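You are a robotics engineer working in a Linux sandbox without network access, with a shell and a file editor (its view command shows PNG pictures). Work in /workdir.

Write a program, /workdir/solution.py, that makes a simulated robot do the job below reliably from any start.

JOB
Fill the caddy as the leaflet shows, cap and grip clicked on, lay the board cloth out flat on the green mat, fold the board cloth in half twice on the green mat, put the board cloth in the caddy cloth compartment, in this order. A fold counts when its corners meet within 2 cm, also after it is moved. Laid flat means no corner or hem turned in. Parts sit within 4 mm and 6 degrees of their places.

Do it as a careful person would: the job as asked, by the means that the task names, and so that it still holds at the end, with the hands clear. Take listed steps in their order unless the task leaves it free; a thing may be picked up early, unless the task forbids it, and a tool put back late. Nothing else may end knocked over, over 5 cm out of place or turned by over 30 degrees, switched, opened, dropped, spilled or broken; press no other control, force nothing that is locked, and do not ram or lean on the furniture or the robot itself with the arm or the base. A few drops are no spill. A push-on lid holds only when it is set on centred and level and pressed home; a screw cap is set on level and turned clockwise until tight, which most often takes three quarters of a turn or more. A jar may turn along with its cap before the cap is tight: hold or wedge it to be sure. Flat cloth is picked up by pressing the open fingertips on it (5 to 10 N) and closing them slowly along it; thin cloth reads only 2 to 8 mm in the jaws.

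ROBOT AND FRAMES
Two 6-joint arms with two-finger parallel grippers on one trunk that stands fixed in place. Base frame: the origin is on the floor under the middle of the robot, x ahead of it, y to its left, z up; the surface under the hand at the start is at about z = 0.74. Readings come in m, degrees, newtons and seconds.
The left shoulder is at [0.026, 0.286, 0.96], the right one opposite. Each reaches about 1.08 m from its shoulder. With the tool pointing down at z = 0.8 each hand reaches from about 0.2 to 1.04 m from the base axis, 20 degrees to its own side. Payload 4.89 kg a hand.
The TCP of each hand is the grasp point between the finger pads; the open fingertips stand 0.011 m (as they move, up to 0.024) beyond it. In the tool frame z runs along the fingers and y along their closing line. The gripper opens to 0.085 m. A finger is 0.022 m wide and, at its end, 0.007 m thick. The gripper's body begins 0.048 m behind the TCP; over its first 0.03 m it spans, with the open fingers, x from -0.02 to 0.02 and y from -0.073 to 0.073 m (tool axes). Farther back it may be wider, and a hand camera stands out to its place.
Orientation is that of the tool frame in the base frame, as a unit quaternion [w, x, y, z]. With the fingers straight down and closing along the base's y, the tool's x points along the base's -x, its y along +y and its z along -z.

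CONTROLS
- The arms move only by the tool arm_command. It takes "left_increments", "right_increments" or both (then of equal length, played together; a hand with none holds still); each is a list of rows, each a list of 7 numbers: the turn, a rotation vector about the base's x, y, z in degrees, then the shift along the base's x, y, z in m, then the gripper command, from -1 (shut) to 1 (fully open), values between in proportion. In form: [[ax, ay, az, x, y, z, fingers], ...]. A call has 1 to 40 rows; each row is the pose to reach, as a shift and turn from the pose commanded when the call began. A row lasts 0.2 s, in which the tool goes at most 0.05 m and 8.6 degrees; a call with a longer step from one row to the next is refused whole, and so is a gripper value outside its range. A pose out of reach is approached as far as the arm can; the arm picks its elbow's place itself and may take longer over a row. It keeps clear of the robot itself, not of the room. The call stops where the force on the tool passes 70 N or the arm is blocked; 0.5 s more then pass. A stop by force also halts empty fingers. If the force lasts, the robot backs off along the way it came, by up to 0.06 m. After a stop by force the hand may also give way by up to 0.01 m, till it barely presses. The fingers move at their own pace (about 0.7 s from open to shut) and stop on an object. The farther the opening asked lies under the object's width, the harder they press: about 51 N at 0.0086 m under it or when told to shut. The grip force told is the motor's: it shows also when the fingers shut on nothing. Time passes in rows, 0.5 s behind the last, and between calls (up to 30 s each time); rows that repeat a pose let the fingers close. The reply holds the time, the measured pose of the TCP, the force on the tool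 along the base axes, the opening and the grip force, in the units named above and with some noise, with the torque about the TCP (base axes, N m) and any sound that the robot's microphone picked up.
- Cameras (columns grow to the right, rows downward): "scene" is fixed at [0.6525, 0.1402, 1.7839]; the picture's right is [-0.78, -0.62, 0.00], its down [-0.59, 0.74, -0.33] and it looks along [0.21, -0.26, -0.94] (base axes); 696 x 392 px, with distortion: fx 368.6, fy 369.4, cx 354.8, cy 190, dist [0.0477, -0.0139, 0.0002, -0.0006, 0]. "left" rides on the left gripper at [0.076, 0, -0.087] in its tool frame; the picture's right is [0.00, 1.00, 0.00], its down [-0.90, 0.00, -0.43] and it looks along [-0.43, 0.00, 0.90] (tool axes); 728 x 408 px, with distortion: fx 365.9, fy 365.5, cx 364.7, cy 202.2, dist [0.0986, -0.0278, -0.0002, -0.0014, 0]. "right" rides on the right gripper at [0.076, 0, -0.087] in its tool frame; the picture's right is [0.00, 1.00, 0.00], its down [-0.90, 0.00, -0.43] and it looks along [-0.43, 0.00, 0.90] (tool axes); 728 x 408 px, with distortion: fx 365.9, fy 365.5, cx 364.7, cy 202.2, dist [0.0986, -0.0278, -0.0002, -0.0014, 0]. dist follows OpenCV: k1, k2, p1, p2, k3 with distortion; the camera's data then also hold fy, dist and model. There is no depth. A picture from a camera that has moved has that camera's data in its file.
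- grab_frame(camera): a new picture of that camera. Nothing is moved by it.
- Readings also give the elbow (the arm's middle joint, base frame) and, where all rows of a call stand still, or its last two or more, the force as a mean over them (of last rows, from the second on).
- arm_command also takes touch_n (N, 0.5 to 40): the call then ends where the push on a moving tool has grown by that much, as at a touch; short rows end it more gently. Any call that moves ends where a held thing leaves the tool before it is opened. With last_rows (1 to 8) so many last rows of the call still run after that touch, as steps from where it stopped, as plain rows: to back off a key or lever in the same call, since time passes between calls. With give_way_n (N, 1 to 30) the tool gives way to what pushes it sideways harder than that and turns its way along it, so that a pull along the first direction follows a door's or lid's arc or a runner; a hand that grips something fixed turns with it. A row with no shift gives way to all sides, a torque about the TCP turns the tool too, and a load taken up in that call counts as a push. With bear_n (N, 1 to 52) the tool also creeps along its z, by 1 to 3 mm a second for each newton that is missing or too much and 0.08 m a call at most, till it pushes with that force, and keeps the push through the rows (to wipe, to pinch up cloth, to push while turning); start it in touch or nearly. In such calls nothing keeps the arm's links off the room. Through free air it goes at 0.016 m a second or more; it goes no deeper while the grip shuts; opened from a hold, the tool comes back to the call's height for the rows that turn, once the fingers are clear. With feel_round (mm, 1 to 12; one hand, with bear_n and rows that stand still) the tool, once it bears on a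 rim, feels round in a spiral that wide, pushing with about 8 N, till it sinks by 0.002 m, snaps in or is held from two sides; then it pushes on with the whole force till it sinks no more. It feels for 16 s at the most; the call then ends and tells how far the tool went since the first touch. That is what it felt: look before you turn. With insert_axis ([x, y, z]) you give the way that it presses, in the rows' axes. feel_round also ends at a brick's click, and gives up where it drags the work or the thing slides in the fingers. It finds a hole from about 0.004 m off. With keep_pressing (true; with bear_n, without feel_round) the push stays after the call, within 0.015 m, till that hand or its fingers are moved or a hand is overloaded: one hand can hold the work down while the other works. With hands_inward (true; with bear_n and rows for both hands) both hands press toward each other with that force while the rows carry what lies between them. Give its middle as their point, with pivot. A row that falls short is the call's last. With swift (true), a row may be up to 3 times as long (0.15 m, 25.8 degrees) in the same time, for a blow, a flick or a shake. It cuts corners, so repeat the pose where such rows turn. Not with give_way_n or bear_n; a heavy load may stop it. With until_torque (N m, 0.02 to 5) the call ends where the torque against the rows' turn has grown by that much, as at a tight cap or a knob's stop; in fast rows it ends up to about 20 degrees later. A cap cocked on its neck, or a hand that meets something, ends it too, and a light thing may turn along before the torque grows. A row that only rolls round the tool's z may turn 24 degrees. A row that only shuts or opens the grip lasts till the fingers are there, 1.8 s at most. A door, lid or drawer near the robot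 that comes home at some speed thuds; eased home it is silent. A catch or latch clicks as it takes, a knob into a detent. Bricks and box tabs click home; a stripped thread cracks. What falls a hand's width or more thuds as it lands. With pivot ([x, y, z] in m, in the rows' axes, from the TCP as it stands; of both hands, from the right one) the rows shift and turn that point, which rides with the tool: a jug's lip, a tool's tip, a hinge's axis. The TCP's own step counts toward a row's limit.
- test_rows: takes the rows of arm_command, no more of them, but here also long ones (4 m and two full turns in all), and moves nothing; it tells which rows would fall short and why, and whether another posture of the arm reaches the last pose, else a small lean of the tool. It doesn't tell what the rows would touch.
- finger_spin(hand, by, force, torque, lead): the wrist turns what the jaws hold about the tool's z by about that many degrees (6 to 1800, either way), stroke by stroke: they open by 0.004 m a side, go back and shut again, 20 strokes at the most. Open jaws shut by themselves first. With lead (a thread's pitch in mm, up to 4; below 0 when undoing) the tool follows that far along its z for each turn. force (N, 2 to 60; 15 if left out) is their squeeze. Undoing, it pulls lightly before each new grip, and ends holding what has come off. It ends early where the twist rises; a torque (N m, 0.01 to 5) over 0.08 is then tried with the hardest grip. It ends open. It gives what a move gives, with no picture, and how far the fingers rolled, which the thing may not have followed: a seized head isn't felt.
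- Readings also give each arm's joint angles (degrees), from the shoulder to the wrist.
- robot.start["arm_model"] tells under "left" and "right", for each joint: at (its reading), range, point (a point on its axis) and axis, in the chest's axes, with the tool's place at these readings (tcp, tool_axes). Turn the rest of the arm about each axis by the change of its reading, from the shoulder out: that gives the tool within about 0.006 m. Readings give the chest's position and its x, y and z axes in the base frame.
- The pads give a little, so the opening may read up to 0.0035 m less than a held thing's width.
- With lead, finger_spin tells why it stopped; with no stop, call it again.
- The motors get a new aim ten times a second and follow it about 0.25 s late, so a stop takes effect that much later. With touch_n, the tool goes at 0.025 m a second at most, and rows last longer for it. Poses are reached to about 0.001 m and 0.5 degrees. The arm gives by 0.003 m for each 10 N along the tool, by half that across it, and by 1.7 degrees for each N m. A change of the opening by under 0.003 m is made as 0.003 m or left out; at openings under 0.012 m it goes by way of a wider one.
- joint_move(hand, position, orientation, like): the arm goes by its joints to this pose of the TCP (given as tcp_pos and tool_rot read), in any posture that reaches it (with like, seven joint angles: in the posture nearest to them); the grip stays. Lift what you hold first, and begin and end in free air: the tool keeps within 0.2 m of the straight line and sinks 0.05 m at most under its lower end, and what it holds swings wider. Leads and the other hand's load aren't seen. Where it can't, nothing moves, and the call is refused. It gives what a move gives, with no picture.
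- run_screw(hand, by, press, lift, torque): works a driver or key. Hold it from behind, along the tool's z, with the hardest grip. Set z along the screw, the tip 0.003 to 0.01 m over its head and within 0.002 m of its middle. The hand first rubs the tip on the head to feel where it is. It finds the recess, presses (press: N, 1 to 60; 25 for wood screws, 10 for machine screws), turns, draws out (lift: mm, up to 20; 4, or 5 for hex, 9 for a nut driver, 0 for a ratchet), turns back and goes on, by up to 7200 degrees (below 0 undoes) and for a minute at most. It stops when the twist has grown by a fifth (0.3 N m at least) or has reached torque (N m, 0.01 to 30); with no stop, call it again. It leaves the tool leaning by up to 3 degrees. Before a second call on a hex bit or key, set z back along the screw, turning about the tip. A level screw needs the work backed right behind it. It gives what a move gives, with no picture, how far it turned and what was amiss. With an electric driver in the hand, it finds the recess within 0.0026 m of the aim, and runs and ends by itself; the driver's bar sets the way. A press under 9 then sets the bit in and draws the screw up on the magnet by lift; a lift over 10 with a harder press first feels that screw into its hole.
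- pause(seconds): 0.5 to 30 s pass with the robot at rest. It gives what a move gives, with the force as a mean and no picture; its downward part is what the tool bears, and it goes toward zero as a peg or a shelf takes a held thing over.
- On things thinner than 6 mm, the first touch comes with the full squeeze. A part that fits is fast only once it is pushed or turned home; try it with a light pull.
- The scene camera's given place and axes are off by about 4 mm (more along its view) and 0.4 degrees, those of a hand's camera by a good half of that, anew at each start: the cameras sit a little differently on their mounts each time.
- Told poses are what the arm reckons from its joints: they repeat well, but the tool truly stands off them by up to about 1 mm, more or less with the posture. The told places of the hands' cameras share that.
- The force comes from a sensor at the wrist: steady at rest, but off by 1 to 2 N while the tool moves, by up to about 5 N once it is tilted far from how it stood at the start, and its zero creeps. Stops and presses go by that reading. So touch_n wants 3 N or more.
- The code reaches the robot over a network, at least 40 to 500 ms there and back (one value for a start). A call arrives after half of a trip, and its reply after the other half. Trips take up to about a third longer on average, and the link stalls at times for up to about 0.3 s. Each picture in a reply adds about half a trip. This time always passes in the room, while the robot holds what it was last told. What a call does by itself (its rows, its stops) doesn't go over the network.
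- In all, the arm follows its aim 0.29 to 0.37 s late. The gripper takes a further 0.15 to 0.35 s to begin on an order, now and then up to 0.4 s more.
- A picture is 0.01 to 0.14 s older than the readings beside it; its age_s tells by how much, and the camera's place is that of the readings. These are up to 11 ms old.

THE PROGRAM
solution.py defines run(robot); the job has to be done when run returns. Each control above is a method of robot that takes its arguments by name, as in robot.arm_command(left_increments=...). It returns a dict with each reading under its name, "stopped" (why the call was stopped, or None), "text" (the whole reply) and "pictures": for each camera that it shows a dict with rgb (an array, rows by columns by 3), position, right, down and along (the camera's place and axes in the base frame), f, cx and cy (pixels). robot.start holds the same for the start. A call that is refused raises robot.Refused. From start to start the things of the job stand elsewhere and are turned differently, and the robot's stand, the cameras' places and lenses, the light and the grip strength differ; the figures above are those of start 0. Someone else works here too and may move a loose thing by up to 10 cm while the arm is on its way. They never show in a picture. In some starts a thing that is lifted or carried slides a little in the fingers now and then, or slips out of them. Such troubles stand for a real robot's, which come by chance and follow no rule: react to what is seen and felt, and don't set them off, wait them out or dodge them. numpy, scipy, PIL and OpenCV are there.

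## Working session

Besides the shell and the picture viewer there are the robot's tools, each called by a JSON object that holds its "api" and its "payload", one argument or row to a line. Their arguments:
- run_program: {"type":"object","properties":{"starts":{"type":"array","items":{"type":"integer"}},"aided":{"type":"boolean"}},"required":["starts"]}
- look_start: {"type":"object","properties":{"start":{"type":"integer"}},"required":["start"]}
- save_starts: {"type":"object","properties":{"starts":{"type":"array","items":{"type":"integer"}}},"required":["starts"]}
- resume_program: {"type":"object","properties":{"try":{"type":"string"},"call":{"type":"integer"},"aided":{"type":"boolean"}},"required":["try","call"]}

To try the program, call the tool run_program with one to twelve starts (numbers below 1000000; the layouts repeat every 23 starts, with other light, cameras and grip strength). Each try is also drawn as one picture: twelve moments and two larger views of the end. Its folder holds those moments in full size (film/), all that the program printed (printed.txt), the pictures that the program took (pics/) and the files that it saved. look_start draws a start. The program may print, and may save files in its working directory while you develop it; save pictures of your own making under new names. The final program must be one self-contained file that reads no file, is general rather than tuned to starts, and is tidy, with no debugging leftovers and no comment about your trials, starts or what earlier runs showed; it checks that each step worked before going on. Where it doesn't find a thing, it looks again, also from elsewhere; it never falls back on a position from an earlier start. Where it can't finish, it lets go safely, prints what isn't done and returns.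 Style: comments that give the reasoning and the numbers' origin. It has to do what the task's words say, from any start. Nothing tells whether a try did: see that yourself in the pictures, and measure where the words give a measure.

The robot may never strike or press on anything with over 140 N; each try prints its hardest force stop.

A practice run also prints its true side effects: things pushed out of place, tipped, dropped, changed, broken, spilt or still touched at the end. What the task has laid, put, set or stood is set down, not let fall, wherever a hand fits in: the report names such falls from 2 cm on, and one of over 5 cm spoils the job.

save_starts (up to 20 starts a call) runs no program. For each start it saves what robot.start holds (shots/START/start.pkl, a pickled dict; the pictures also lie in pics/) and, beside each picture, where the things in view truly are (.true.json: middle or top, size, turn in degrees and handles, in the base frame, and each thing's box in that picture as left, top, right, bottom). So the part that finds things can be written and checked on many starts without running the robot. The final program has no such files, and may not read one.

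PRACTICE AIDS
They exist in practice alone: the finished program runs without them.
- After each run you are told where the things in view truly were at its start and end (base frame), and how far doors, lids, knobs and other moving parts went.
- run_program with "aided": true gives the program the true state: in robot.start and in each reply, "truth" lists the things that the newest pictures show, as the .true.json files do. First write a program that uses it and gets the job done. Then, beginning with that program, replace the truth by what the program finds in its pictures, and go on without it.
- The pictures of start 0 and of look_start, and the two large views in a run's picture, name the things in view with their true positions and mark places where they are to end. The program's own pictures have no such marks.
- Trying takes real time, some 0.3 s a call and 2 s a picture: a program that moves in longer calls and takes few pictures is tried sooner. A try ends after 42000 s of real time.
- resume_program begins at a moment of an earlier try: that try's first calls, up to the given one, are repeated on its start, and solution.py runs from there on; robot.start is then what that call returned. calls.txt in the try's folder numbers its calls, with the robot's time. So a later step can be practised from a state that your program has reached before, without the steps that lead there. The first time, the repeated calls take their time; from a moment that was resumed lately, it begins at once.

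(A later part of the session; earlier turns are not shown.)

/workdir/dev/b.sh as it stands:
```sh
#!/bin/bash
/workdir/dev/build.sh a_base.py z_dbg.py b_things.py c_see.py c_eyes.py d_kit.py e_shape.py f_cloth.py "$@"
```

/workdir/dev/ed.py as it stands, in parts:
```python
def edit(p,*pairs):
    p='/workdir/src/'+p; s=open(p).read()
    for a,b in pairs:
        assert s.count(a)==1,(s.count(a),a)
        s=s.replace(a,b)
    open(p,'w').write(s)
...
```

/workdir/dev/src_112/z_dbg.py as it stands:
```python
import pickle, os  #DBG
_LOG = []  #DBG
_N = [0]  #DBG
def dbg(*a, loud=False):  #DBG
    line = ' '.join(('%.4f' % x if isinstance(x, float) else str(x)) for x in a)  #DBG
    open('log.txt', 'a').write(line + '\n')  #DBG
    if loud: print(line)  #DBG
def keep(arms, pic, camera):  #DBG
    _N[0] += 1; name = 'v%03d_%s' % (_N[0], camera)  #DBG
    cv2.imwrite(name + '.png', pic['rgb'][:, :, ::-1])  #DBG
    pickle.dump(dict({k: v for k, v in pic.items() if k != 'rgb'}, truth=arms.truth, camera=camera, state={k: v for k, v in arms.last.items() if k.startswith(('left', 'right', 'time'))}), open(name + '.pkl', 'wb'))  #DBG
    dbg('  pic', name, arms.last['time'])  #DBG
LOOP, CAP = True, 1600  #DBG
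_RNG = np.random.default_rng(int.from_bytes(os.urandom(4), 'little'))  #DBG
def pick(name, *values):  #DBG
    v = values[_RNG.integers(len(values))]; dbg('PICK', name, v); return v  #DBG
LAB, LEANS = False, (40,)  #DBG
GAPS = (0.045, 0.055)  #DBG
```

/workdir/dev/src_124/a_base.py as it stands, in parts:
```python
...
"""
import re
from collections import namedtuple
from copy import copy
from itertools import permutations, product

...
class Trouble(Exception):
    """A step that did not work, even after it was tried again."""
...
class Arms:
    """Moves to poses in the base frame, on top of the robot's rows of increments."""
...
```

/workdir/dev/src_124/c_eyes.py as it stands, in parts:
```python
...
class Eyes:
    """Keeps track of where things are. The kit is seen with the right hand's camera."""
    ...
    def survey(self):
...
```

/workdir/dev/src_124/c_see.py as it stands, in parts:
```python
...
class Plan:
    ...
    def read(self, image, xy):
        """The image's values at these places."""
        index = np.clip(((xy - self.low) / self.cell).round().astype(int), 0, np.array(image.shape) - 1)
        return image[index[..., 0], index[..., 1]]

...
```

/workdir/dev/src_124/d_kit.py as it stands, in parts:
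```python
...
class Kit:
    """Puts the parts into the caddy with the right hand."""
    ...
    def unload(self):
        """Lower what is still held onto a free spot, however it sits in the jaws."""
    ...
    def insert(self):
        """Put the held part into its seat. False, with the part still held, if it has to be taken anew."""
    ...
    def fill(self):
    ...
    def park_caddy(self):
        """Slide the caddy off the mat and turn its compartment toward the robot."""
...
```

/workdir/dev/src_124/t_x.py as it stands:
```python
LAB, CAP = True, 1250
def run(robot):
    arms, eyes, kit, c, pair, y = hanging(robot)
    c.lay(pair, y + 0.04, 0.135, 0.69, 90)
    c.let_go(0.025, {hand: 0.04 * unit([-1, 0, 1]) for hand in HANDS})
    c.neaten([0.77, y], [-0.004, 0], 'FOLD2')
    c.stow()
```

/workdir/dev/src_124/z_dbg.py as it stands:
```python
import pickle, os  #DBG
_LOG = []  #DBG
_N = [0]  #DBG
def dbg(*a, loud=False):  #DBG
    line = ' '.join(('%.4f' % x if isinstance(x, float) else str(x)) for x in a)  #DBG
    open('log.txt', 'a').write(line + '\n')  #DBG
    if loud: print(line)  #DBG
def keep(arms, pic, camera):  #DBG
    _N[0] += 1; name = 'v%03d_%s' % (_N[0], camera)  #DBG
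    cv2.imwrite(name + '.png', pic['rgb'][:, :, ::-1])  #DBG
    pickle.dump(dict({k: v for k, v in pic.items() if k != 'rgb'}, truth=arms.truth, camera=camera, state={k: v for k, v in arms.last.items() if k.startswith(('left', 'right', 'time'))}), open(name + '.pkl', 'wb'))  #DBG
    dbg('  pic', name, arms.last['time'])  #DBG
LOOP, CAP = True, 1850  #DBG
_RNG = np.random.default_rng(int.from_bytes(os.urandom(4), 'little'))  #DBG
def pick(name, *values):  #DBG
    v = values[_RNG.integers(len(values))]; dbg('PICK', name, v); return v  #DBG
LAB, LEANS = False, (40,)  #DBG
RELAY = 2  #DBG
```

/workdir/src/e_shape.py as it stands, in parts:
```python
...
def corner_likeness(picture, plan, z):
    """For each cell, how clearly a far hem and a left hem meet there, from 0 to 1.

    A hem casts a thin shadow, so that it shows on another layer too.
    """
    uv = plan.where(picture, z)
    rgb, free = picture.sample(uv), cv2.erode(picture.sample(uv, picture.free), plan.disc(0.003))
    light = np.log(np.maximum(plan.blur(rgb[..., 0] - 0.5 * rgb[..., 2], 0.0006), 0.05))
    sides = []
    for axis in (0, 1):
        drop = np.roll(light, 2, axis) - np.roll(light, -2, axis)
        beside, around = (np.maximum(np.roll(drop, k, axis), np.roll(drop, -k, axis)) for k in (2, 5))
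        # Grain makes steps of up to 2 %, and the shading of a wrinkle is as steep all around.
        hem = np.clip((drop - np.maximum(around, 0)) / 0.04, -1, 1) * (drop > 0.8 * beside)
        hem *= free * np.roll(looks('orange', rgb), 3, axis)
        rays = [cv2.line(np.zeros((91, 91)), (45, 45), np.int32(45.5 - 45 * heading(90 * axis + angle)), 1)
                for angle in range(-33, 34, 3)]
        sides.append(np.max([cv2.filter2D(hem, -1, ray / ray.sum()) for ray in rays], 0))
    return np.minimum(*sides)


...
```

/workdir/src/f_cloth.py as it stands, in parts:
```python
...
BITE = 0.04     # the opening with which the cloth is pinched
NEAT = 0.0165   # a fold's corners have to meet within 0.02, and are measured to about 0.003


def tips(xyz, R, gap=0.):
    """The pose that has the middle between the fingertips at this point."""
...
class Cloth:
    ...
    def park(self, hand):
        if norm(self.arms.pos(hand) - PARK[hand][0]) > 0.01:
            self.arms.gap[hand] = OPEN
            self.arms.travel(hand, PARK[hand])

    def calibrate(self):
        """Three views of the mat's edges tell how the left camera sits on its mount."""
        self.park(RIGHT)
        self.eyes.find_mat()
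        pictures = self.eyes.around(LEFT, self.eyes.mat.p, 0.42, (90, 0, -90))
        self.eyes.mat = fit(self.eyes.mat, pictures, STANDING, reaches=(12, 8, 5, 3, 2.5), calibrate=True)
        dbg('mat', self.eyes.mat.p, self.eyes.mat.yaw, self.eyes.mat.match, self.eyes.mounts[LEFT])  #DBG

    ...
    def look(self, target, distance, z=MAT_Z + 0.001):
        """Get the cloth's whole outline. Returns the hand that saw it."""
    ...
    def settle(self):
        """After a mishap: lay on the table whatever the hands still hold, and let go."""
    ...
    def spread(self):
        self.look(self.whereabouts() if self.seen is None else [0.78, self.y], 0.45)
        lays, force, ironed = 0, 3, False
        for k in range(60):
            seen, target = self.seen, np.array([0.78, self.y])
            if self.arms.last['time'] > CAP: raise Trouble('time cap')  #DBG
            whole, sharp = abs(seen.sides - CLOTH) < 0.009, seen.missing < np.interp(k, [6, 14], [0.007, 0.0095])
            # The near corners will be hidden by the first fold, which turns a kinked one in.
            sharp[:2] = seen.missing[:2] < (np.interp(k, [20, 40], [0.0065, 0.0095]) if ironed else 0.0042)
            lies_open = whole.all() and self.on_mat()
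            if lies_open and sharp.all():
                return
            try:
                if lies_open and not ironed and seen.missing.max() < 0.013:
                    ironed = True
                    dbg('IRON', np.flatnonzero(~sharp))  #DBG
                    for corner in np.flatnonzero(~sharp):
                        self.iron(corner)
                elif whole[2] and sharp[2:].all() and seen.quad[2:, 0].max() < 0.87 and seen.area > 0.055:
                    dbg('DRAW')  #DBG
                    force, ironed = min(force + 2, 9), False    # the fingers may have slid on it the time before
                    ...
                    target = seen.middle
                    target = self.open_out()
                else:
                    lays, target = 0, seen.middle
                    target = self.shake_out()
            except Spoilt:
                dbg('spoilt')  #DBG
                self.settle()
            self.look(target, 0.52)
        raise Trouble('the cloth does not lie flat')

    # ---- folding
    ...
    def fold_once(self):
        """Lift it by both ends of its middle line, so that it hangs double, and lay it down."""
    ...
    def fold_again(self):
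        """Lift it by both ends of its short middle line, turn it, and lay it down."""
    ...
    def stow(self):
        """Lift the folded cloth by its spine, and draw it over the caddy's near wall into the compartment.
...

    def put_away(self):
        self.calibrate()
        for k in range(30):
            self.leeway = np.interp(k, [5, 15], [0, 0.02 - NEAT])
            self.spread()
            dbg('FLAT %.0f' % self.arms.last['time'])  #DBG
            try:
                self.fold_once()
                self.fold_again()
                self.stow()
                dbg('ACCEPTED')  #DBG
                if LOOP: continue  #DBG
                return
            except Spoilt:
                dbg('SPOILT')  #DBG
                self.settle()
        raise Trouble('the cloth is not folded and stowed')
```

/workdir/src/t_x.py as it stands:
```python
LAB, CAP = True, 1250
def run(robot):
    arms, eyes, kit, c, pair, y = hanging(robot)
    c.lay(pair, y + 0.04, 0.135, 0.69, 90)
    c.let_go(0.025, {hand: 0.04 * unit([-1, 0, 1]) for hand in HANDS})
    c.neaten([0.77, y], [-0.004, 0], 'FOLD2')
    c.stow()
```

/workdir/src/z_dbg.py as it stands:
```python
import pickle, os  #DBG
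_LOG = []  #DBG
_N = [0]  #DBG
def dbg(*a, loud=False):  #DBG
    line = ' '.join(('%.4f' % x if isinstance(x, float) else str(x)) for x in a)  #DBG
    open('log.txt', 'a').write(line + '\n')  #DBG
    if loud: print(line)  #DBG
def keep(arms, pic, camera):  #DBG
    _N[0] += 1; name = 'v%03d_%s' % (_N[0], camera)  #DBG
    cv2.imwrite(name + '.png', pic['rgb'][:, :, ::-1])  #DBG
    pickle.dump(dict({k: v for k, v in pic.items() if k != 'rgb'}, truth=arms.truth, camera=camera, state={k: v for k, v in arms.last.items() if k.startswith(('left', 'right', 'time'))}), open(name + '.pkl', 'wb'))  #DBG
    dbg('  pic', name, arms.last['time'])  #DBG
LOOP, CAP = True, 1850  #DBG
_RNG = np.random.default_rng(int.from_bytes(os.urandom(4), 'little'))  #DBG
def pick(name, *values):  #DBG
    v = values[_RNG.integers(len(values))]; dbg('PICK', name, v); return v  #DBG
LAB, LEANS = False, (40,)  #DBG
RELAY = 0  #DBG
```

```bash
cd /workdir && sed -n 300,573p src/d_kit.py
```

```text
        self.carry((p + 0.03 * UP, R), step=0.035)
        self.carry((p - 0.01 * UP, R), touch_n=3)
        dbg('  set down', load.name, goal.p, goal.R[:, 2], self.arms.pos(RIGHT) - p)  #DBG
        self.let_go(way)
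        self.things[name] = goal

    def seat(self, name):
        """Where a part belongs, and how deep it sinks on its way there."""
        caddy = self.things['caddy']
        level = rz(caddy.yaw)
        if name in UNDER:
            under = next(thing for thing in caddy.carried() if thing.name == UNDER[name])
            height, depth = (0.0145, 0.009) if name == 'grip' else (0.091, 0.025)
            return Thing(name, under.p + height * UP, rz(under.yaw)), depth
        spot = (RECESS if name == 'pad' else BOTTLE_HOLE if name == 'bottle'
                else PEN_HOLES[self.eyes.dots.index(name)])
        depth = CADDY_TOP - spot[2]
        return Thing(name, caddy.place(at(spot, CADDY_TOP)) - depth * UP, level, sunk=depth + 0.002), depth

    def press(self):
        """Bear straight down, harder and harder, until a snap is heard; it may take 45 N."""
        arms = self.arms
        for force in (20, 36, 52):
            if not self.snapped():
                arms.send({RIGHT: [arms.pose(RIGHT)] * 6}, bear_n=force, insert_axis=DOWN)
                dbg('  press', force, arms.pos(RIGHT), arms.force(RIGHT), arms.opening(RIGHT))  #DBG

    def snapped(self):
        """A part snaps as it goes home, and pops if it is pulled off again."""
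        return self.arms.heard.rfind('snap') > self.arms.heard.rfind('pop')

    def press_on_top(self, name):
        """Press a part home with the shut fingertips, for want of a snap while it was held."""
        arms, part = self.arms, self.things[name]
        R = arms.rot(RIGHT)
        p = part.place([0, 0, part.shape.height]) - tip(0) * R[:, 2]
        self.travel((at(p, max(p[2] + 0.03, arms.pos(RIGHT)[2])), R), 0)
        arms.move(RIGHT, (p + 0.015 * UP, R))
        arms.move(RIGHT, (p - 0.006 * UP, R), touch_n=6)
        self.press()
        arms.travel(RIGHT, (at(p, CLEAR_Z + 0.03), R))
        arms.grip({RIGHT: OPEN})

    def hover(self):
        """Bring the held part over its seat, looking twice that the caddy is still there.

        Returns the hand's orientation and its way back up, or None if it cannot get there.
        """
        eyes, name = self.eyes, self.eyes.load.name
        skip = ('caddy', UNDER.get(name))
        for _ in range(4):
            plan = self.plan_put(self.seat(name)[0], skip)
            if plan is None:
                return None
            p, R, way = plan
            dbg('put', name, p, 'roll %.0f' % posture(RIGHT, p, R)[1], way)  #DBG
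            caddy = self.things['caddy']
            aside = -0.04 * caddy.R[:, 1] if eyes.load.shape.length else 0   # a box would hide the holes
            self.carry((p + way + aside, R), hold=1)
            picture = eyes.snap(RIGHT)
            self.check_load(picture)
            if not eyes.check('caddy', picture):
                eyes.find('caddy')
            elif norm(self.things['caddy'].p - caddy.p) < 0.006:
                # A second look from close by leaves the least of the camera's error.
                goal, depth = self.seat(name)
                above = min((R for R in self.turned_like(goal, R)), key=lambda Q: norm(turn_of(Q @ R.T)))
                p, R = goal.p - above @ eyes.load.p, above
                self.carry((p + way, R), (p + (depth + 0.025) * UP, R), step=0.03, hold=1)
                if eyes.check('caddy', eyes.snap(RIGHT)) and norm(self.seat(name)[0].p - goal.p) < 0.004:
                    return R, way
                self.carry((p + way, R))
                eyes.find('caddy')
            dbg('MOVED caddy', loud=True)  #DBG
        raise Trouble('the caddy does not keep still')

    def insert(self):
        """Put the held part into its seat. False, with the part still held, if it has to be taken anew."""
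        arms, name = self.arms, self.eyes.load.name
        over = self.hover()
        if over is None:
            return False
        (R, way), (goal, depth) = over, self.seat(name)
        p = goal.p - R @ self.eyes.load.p

        def high():
            return arms.pos(RIGHT)[2] - p[2]

        arms.heard = ''
        self.carry((p + (depth + 0.012) * UP, R), step=0.02)
        self.carry((p - 0.004 * UP, R), touch_n=4, hold=1)
        dbg('  touch', name, arms.pos(RIGHT) - p, arms.force(RIGHT))  #DBG
        if name == 'pad':
            if high() > 0.0035:
                self.tap_round(p, R, high())
        elif high() > min(depth - 0.004, 0.007):    # it stands on a rim
            for width in (3, 7):
                arms.send({RIGHT: [arms.pose(RIGHT)] * 3}, bear_n=8, feel_round=width, insert_axis=DOWN)
                dbg('  felt', name, width, arms.pos(RIGHT) - p, arms.force(RIGHT), arms.opening(RIGHT), loud=width > 3)  #DBG
                if high() < (0.0075 if name in UNDER else 0.014):   # the rest it sinks when let go
                    break
            else:   # it has come askew in the jaws
                self.carry((arms.pos(RIGHT) + 0.02 * UP, R), (p + way, R), step=0.03)
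                return False
        if name in UNDER:
            arms.grip({RIGHT: 0}, hold=1)   # the hardest grip, or the jaws slide down the part
            self.press()
            dbg('  CLICK', name, self.snapped(), arms.pos(RIGHT) - p, loud=not self.snapped())  #DBG
        else:
            arms.shift(RIGHT, arms.force(RIGHT) * 0.0003)   # the arm gives 0.3 mm a newton
        self.let_go(way)
        self.things[name] = goal
        return True

    def tap_round(self, p, R, high):
        """Try the pad a little to each side until it sinks; felt round, it would drag the caddy.

        The recess is 5 mm deep and leaves it 1 to 1.2 mm a side.
        """
        sides = grid([0, -1, 1], [0, -1, 1])[[1, 2, 3, 6, 4, 5, 7, 8]]
        for side in [*(0.0015 * sides), *(0.003 * sides[:4]), (0, 0)]:
            q = p + self.things['caddy'].R @ at(side, 0)
            self.carry((at(self.arms.pos(RIGHT), p[2] + high + 0.003), R), (q + (high + 0.003) * UP, R))
            self.carry((q - 0.004 * UP, R), touch_n=4, hold=1)
            dbg('  tap', side, self.arms.pos(RIGHT) - p, loud=True)  #DBG
            if self.arms.pos(RIGHT)[2] - p[2] < high - 0.0025:
                break

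    def turned_like(self, goal, R):
        """The hand's orientations near R that hold the load as its goal lies."""
        load = self.eyes.load
        return goal.R @ rz([0, 180]) @ load.R.T if load.shape.length else [R]

    def in_place(self, name):
        """Whether a part sits in its seat; from then on the caddy carries it."""
        part, goal, caddy = self.things[name], self.seat(name)[0], self.things['caddy']
        askew = abs(wrap(part.yaw - goal.yaw, 180)) if part.shape.length else 0
        # All but the pad are held to a millimetre by their holes, if they are in them at all.
        if abs(part.p - goal.p).max() > (0.003 if name == 'pad' else 0.007):
            return False
        if part.R[2, 2] < np.cos(np.radians(5)) or askew > 5:
            return False
        if name in UNDER and not self.snapped():
            dbg('NO SNAP', name, loud=True)  #DBG
            self.press_on_top(name)
            if not self.snapped():
                return False
        del self.things[name]
        caddy.contents = (*caddy.contents, goal.into(caddy.p, caddy.R))
        return True

    def fit(self, name):
        eyes = self.eyes
        self.arms.heard = ''
        for _ in range(10):
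            try:
                if not (self.take(name) and self.insert()):
                    self.set_down()
                    continue
                picture = eyes.snap(RIGHT)
                if eyes.check(name, picture, if_hidden=False) and eyes.check('caddy', picture) and self.in_place(name):
                    return
                dbg('NOT IN PLACE', name, loud=True)  #DBG
            except Slipped:
                dbg('SLIPPED', name, self.arms.last['time'], self.arms.pos(RIGHT), loud=True)  #DBG
                self.rise()
            except Trouble as trouble:
                print(f'Looking again, because {trouble}.')
                self.unload()
            self.see_caddy()    # feeling for a hole may have dragged it
            eyes.find(name, also=[self.seat(name)[0]])
            dbg('   found', name, self.things[name].p, self.things[name].R[2, 2], loud=True)  #DBG
            if self.in_place(name):
                return
        raise Trouble(f'the {name} is not in its place')

    # ---- the caddy

    def slide_caddy(self, stops):
        """Hold the compartment's wall and slide the caddy through these (x, y, yaw)."""
        arms, eyes, caddy = self.arms, self.eyes, self.things['caddy']
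        holds = [(caddy.place([x, y, 0.037]), spin) for x, y, spin in
                 [(-0.1025, -0.02, 90), (0.1025, -0.02, 90), (-0.1025, -0.09, 90), (0.1025, -0.09, 90),
                  (0, -0.1535, 0)]]
        P = np.array([p for p, _ in holds for _ in range(14)])
        R = np.array([tool(caddy.yaw + spin + flip, lean) for _, spin in holds
                      for flip in (0, 180) for lean in (0, -10, 10, -20, 20, -30, 30)])
        cost = 100 * (1 + R[:, 2, 2]) + 30 * norm(P - caddy.p)
        poses, start = [], np.array([*caddy.p[:2], caddy.yaw])
        for stop in stops:
            stop = np.array([*stop[:2], start[2] + wrap(stop[2] - start[2])])
            count = int(max(norm(stop[:2] - start[:2]) / 0.02, abs(stop[2] - start[2]) / 6)) + 1
            poses += [start + (stop - start) * k / count for k in range(1, count + 1)]
            start = stop
        moved = [(at(s, caddy.p[2]) + (P - caddy.p) @ rz(s[2] - caddy.yaw).T, rz(s[2] - caddy.yaw) @ R)
                 for s in poses]
        rolls = np.array([posture(RIGHT, *pose)[1] for pose in [(P, R), *moved]])
        fine = np.all([in_reach(RIGHT, *pose) for pose in moved], 0) & (abs(np.diff(rolls, axis=0)).max(0) < 90)
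        found = fine.any() and choose(RIGHT, P[fine], R[fine], cost[fine], 0.03, eyes.obstacles('caddy'))
        if not found:
            raise Trouble('there is no hold on the caddy')
        k, way = np.flatnonzero(fine)[found[0]], found[1]
        self.travel((P[k] + way, R[k]), 0.03)
        arms.move(RIGHT, (P[k] + 0.03 * UP, R[k]), step=0.035)
        held = arms.move(RIGHT, (P[k], R[k]), touch_n=6)
        if held:
            arms.grip({RIGHT: 0}, rows=2, hold=2)
            dbg('wall', arms.opening(RIGHT), arms.force(RIGHT), arms.pos(RIGHT) - P[k])  #DBG
            # The wall is 5 mm thick, and pulls sideways only if it is not where it was seen.
            held = 0.002 < arms.opening(RIGHT) < 0.007
        if held:
            arms.send({RIGHT: [(p[k], r[k]) for p, r in moved + moved[-1:]]})
            dbg('slid', arms.force(RIGHT), arms.torque(RIGHT))  #DBG
            self.things['caddy'] = caddy.into(P[k], R[k]).out_of(*arms.pose(RIGHT))
        arms.grip({RIGHT: 0.03}, hold=1)
        p = arms.pos(RIGHT)
        arms.move(RIGHT, (p + 0.03 * UP, None), (p + [-0.02, 0, 0.155], None))
        self.see_caddy()

    def see_caddy(self):
        """Look at the block from the compartment's side, where the pens hide least of it."""
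        caddy = self.things['caddy']
        self.arms.gap[RIGHT] = OPEN
        picture = self.eyes.look(RIGHT, caddy.place([0, 0.12, CADDY_TOP]), np.clip(wrap(caddy.yaw + 90), -90, 90), 0.3)
        if not self.eyes.check('caddy', picture):
            self.eyes.find('caddy')

    def draw_caddy_near(self):
        """Slide the caddy, past the loose parts, until an upright hand reaches its block."""
        caddy = self.things['caddy']
        others = self.eyes.obstacles('caddy', *(thing.name for thing in caddy.contents))
        now = min(room_between(caddy.balls(), others), 0.012) - 0.002
        best = None
        for by in grid(np.arange(-0.16, 0.01, 0.02), np.arange(-0.1, 0.11, 0.02), [0]):
            far = [norm((caddy.place(spot) + by - BASE[RIGHT])[:2]) - limit for spot, limit in
                   [(RECESS, 0.87), (BOTTLE_HOLE, 0.87), (PEN_HOLES[0], 0.935), (PEN_HOLES[3], 0.935)]]
            cost = norm(by) + 10 * max(0, *far)
            # Its middle stays well on the table.
            if caddy.p[0] + by[0] > 0.7 and (best is None or cost < best[0]) and all(
                    room_between(caddy.balls() + [*(by * share), 0], others) > now
                    for share in (0.25, 0.5, 0.75, 1)):
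                best = (cost, by)
        if best and norm(best[1]) > 0.005:
            self.slide_caddy([(*(caddy.p + best[1])[:2], caddy.yaw)])

    def fill(self):
        self.draw_caddy_near()
        order = ['pad', 'grip', 'bottle', 'cap', *self.eyes.dots]
        while order:
            name = order[0]
            plan = self.plan_take(self.things[name])
            if plan is None or plan[4] < 0.004:
                # Pens that box a part in have to go first.
                name = min((pen for pen in order if pen in PENS), default=name,
                           key=lambda pen: norm(self.things[pen].p - self.things[name].p))
                dbg('boxed in', order[0], loud=True)  #DBG
            self.fit(name)
            order.remove(name)

    def park_caddy(self):
        """Slide the caddy off the mat and turn its compartment toward the robot."""
        y = self.eyes.mat.p[1]
        # Any farther right than -0.3, the left hand would not reach into the compartment.
        goal, free = (0.755, max(y - 0.4, -0.3), -90), (0.73, y - 0.365)     # there it can turn without touching
        for _ in range(5):
            caddy = self.things['caddy']
            off = wrap(goal[2] - caddy.yaw)
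            if norm(caddy.p[:2] - goal[:2]) < 0.008 and abs(off) < 2.5:
                return
            yaw = caddy.yaw + np.clip(off, -100, 100)   # the wrist cannot follow a half turn
            stops = [(free[0], caddy.p[1], caddy.yaw), (*free, caddy.yaw), (*free, yaw)] if abs(off) > 6 else [
                (goal[0], caddy.p[1], yaw)]
            self.slide_caddy(stops + [goal] * int(abs(off) <= 100))
        raise Trouble('the caddy is not off the mat')
```

```bash
cd /workdir && cat > src/g_run.py <<'E'
# ---------------------------------------------------------------- the job

def run(robot):
    arms = Arms(robot)
    eyes = Eyes(arms)
    kit = Kit(arms, eyes)
    cloth = Cloth(arms, eyes, kit)
    undone = ['filling the caddy', 'spreading, folding and stowing the cloth']
    try:
        eyes.survey()
        kit.fill()
        dbg('DONE kit', '%.0f' % arms.last['time'], loud=True)  #DBG
        undone.pop(0)
        kit.park_caddy()
        cloth.put_away()
    except (Trouble, robot.Refused) as trouble:
        print(f'Giving up, because {trouble}. Not done: {"; ".join(undone)}.')
        with suppress(Trouble, robot.Refused):
            if eyes.load:
                kit.unload()
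            cloth.settle()
    for hand in HANDS:
        with suppress(Trouble, robot.Refused):
            cloth.park(hand)
E
python3 - <<'E'
import sys; sys.path.insert(0,'dev')
from ed import *
edit('a_base.py',("from copy import copy\n","from contextlib import suppress\nfrom copy import copy\n"))
edit('e_shape.py',("    return np.minimum(*sides)\n","    return np.minimum(*sides).clip(0)\n"))
s=open('src/f_cloth.py').read(); i=s.index('    def put_away')
s=s[:i]+'''    def put_away(self):
        """Spread, fold and stow it. A fold cannot be mended, so after any fault it is spread out anew."""
        self.calibrate()
        troubles = 0
        for attempt in count():
            self.leeway = np.interp(attempt, [5, 12], [0, 0.02 - NEAT])
            try:
                self.spread()
                dbg('FLAT %.0f' % self.arms.last['time'])  #DBG
                self.fold_once()
                self.fold_again()
                self.stow()
                dbg('ACCEPTED')  #DBG
                if LOOP: continue  #DBG
                return
            except Spoilt:
                dbg('SPOILT')  #DBG
                self.settle()
            except (Trouble, self.arms.robot.Refused) as trouble:
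                troubles += 1
                if troubles > 3 or self.arms.last['time'] > PATIENCE:
                    raise
                print(f'Looking again, because {trouble}.')
                self.settle()
'''
open('src/f_cloth.py','w').write(s)
edit('f_cloth.py',("        for k in range(60):\n            seen, target","        for k in count():\n            seen, target"),
("            if self.arms.last['time'] > CAP: raise Trouble('time cap')  #DBG\n",""),
('''            if lies_open and sharp.all():
                return
''','''            if self.arms.last['time'] > PATIENCE:
                raise Trouble('no attempt has come out neat')
            if lies_open and sharp.all():
                return
'''),
("            self.look(target, 0.52)\n        raise Trouble('the cloth does not lie flat')\n","            self.look(target, 0.52)\n"),
("and are measured to about 0.003\n","and are measured to about 0.003\nPATIENCE = 7200     # seconds after which no further attempt is begun\nPATIENCE = CAP or PATIENCE  #DBG\n"))
edit('a_base.py',("import permutations, product","import count, permutations, product"))
E
grep -n "count\b" src/[a-g]_*.py | grep -v "count=" | head -20; sed -i "s/c.neaten(\[0.77, y\], \[-0.004, 0\], 'FOLD2')/c.neaten([0.77, y], 'FOLD2')/" src/t_x.py; dev/b.sh t_lab.py t_x.py
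```

```text
src/a_base.py:10:from itertools import count, permutations, product
src/a_base.py:205:        count = len(next(iter(paths.values())))
src/a_base.py:207:        while done < count and finished:
src/a_base.py:212:                for k in range(done, min(done + 40, count)):
src/a_base.py:250:            count = 1
src/a_base.py:255:                count = max(count, length / step,
src/a_base.py:257:            count = int(np.ceil(count * (1.5 if ease else 1)))
src/a_base.py:259:            for t in np.arange(1, count + 1) / count:
src/b_things.py:6:    angles = np.arange(count) * 2 * np.pi / count
src/c_see.py:180:        count, J, r = len(r), J[~np.isnan(r)], r[~np.isnan(r)]
src/c_see.py:192:    return thing.rated(np.sum(abs(r - J @ step) < slack) / count, sum(views))
src/c_see.py:227:    def peaks(self, score, count, apart):
src/c_see.py:229:        return self.xy[top][np.argsort(-score[top])[:count]]
src/d_kit.py:491:            count = int(max(norm(stop[:2] - start[:2]) / 0.02, abs(stop[2] - start[2]) / 6)) + 1
src/d_kit.py:492:            poses += [start + (stop - start) * k / count for k in range(1, count + 1)]
src/f_cloth.py:399:        for k in count():
src/f_cloth.py:691:        for attempt in count():
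2483 ../solution.py
```

```bash
cd /workdir && sed -i '/^from itertools import/d; s/^import re$/import itertools\nimport re/' src/a_base.py && sed -i -E 's/\b(permutations|product)\(/itertools.\1(/; s/ in count\(\)/ in itertools.count()/' src/[b-g]_*.py && grep -n itertools src/[a-g]_*.py | cut -c1-150; dev/b.sh t_lab.py t_x.py
```

```text
src/a_base.py:6:import itertools
src/e_shape.py:41:        for a, b in itertools.permutations(self.corners(), 2):
src/f_cloth.py:217:        for corner, hand in itertools.product([*corners, *self.seen.spots()], HANDS):
src/f_cloth.py:286:        pairs = [(a, b) for a, b in itertools.permutations(self.seen.corners(), 2)
src/f_cloth.py:399:        for k in itertools.count():
src/f_cloth.py:691:        for attempt in itertools.count():
2483 ../solution.py
```

{"api": "resume_program", "payload": {
  "try": "101_start158",
  "call": 290,
  "aided": true
}}

```text
start 158: the program ran to its end; ended at 726 s after 63 calls; force stops 0; side effects: none; picture: runs/126_start158/film.png
truly, at the start (base frame, m): kit caddy middle [0.876, -0.032, 0.76], turned -152.0 degrees; kit pen middle [0.945, -0.428, 0.812], turned -90.0 degrees; kit pen middle [0.945, -0.336, 0.812], turned -90.0 degrees; kit pen middle [0.945, -0.474, 0.812], turned -90.0 degrees; kit pen middle [0.945, -0.382, 0.812], turned -90.0 degrees; cleaner bottle middle [1.022, -0.536, 0.798], turned -98.0 degrees; eraser pad middle [0.681, -0.345, 0.751], turned 91.0 degrees; spray cap middle [0.875, -0.475, 0.755], turned 24.0 degrees; eraser grip middle [0.797, -0.384, 0.751], turned 154.0 degrees; board cloth middle [0.835, 0.378, 0.76], its own corners [[0.767, 0.287, 0.741], [0.861, 0.357, 0.741], [0.846, 0.514, 0.741], [0.879, 0.317, 0.75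]], 21% lying open; green mat top [0.835, 0.108, 0.742], turned -90.0 degrees; caddy cloth compartment top [0.852, 0.015, 0.747], turned -152.0 degrees
truly, at the end (base frame, m): kit caddy middle [0.754, -0.293, 0.758], turned -90.0 degrees; kit pen middle [0.888, -0.21, 0.812], turned 23.0 degrees; kit pen middle [0.888, -0.246, 0.812], turned 42.0 degrees; kit pen middle [0.888, -0.282, 0.812], turned -1.0 degrees; kit pen middle [0.889, -0.318, 0.812], turned -7.0 degrees; cleaner bottle middle [0.859, -0.366, 0.803], turned -7.0 degrees; eraser pad middle [0.836, -0.258, 0.782], turned 90.0 degrees; spray cap middle [0.859, -0.366, 0.851], turned 108.0 degrees; eraser grip middle [0.836, -0.258, 0.797], turned -90.0 degrees; board cloth middle [0.7, -0.29, 0.748], its own corners [[0.64, -0.215, 0.745], [0.628, -0.219, 0.751], [0.626, -0.219, 0.746], [0.632, -0.22, 0.745]], 27% lying open; green mat top [0.835, 0.108, 0.742], turned -90.0 degrees; caddy cloth compartment top [0.702, -0.294, 0.744], turned -90.0 degrees
turned    -12  -4   0|   -4   3  -4|   -2  -3  -4|   17   4   8| [981. 146. 774.] 31
laid       -5  -1  -3|    3   1  -1|    4  -2   2|   -3   3   3| [820. 153. 746.] 10
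FOLD2      -5  -2  -3|    3   1  -1|    4  -2   2|   -3   3   3| [820. 153. 746.] 10
FOLD2 604 est 15 [-8  2  2] [157 150  -3] true 10
  scooped [0.0032] [ 0.1  -4.21 10.55]
scooped    -5  -2  -3|    3   1  -1|    4  -2   2|   -3   3   3| [820. 153. 746.] 10
pulled      1   2  -4|    3   0  -2|    2  -4   2|   -6   0   2| [716.  54. 746.] 10
let         1   2  -3|    3   0  -1|    2  -4   2|   -5   0   3| [716.  54. 746.] 9
  let [ 0.5689 -0.0877  0.5716  0.0548]
edge        1   2  -3|    3   0  -1|    2  -4   2|   -5   0   3| [716.  54. 746.] 9
edge 652 est 10 [-8 -1  6] [149 150  -4] true 9
faces       1   2  -3|    3   0  -1|    2  -4   2|   -5   0   3| [716.  54. 746.] 9
taken     -11   1   0|   -3  -2  -4|    1  -2  -2|   13   4   6| [691.  53. 786.] 25
over      -12   1   0|   -2  -3  -4|    2  -3  -2|   14   4   6| [ 640. -223.  794.] 27
dragged    -6  -2   3|   -5   0  -1|    2  -2  -1|   10   4  -1| [ 629. -220.  746.] 17
STOWED     -4  -1   4|   -6  -1  -1|    0  -2  -2|    8   3  -2| [ 632. -218.  747.] 15
STOWED 726 est 6 [1 1 2] [152 151   3] true 15
```

```bash
cd /workdir && python3 - <<'E'
import sys; sys.path.insert(0,'dev')
from ed import *
edit('f_cloth.py',("if LOOP: continue","if self.arms.last['time'] < LOOP: continue"))
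edit('z_dbg.py',("LOOP, CAP = True, 1850","LOOP, CAP = 1500, 2200"))
E
dev/b.sh g_run.py
```

```text
2471 ../solution.py
```

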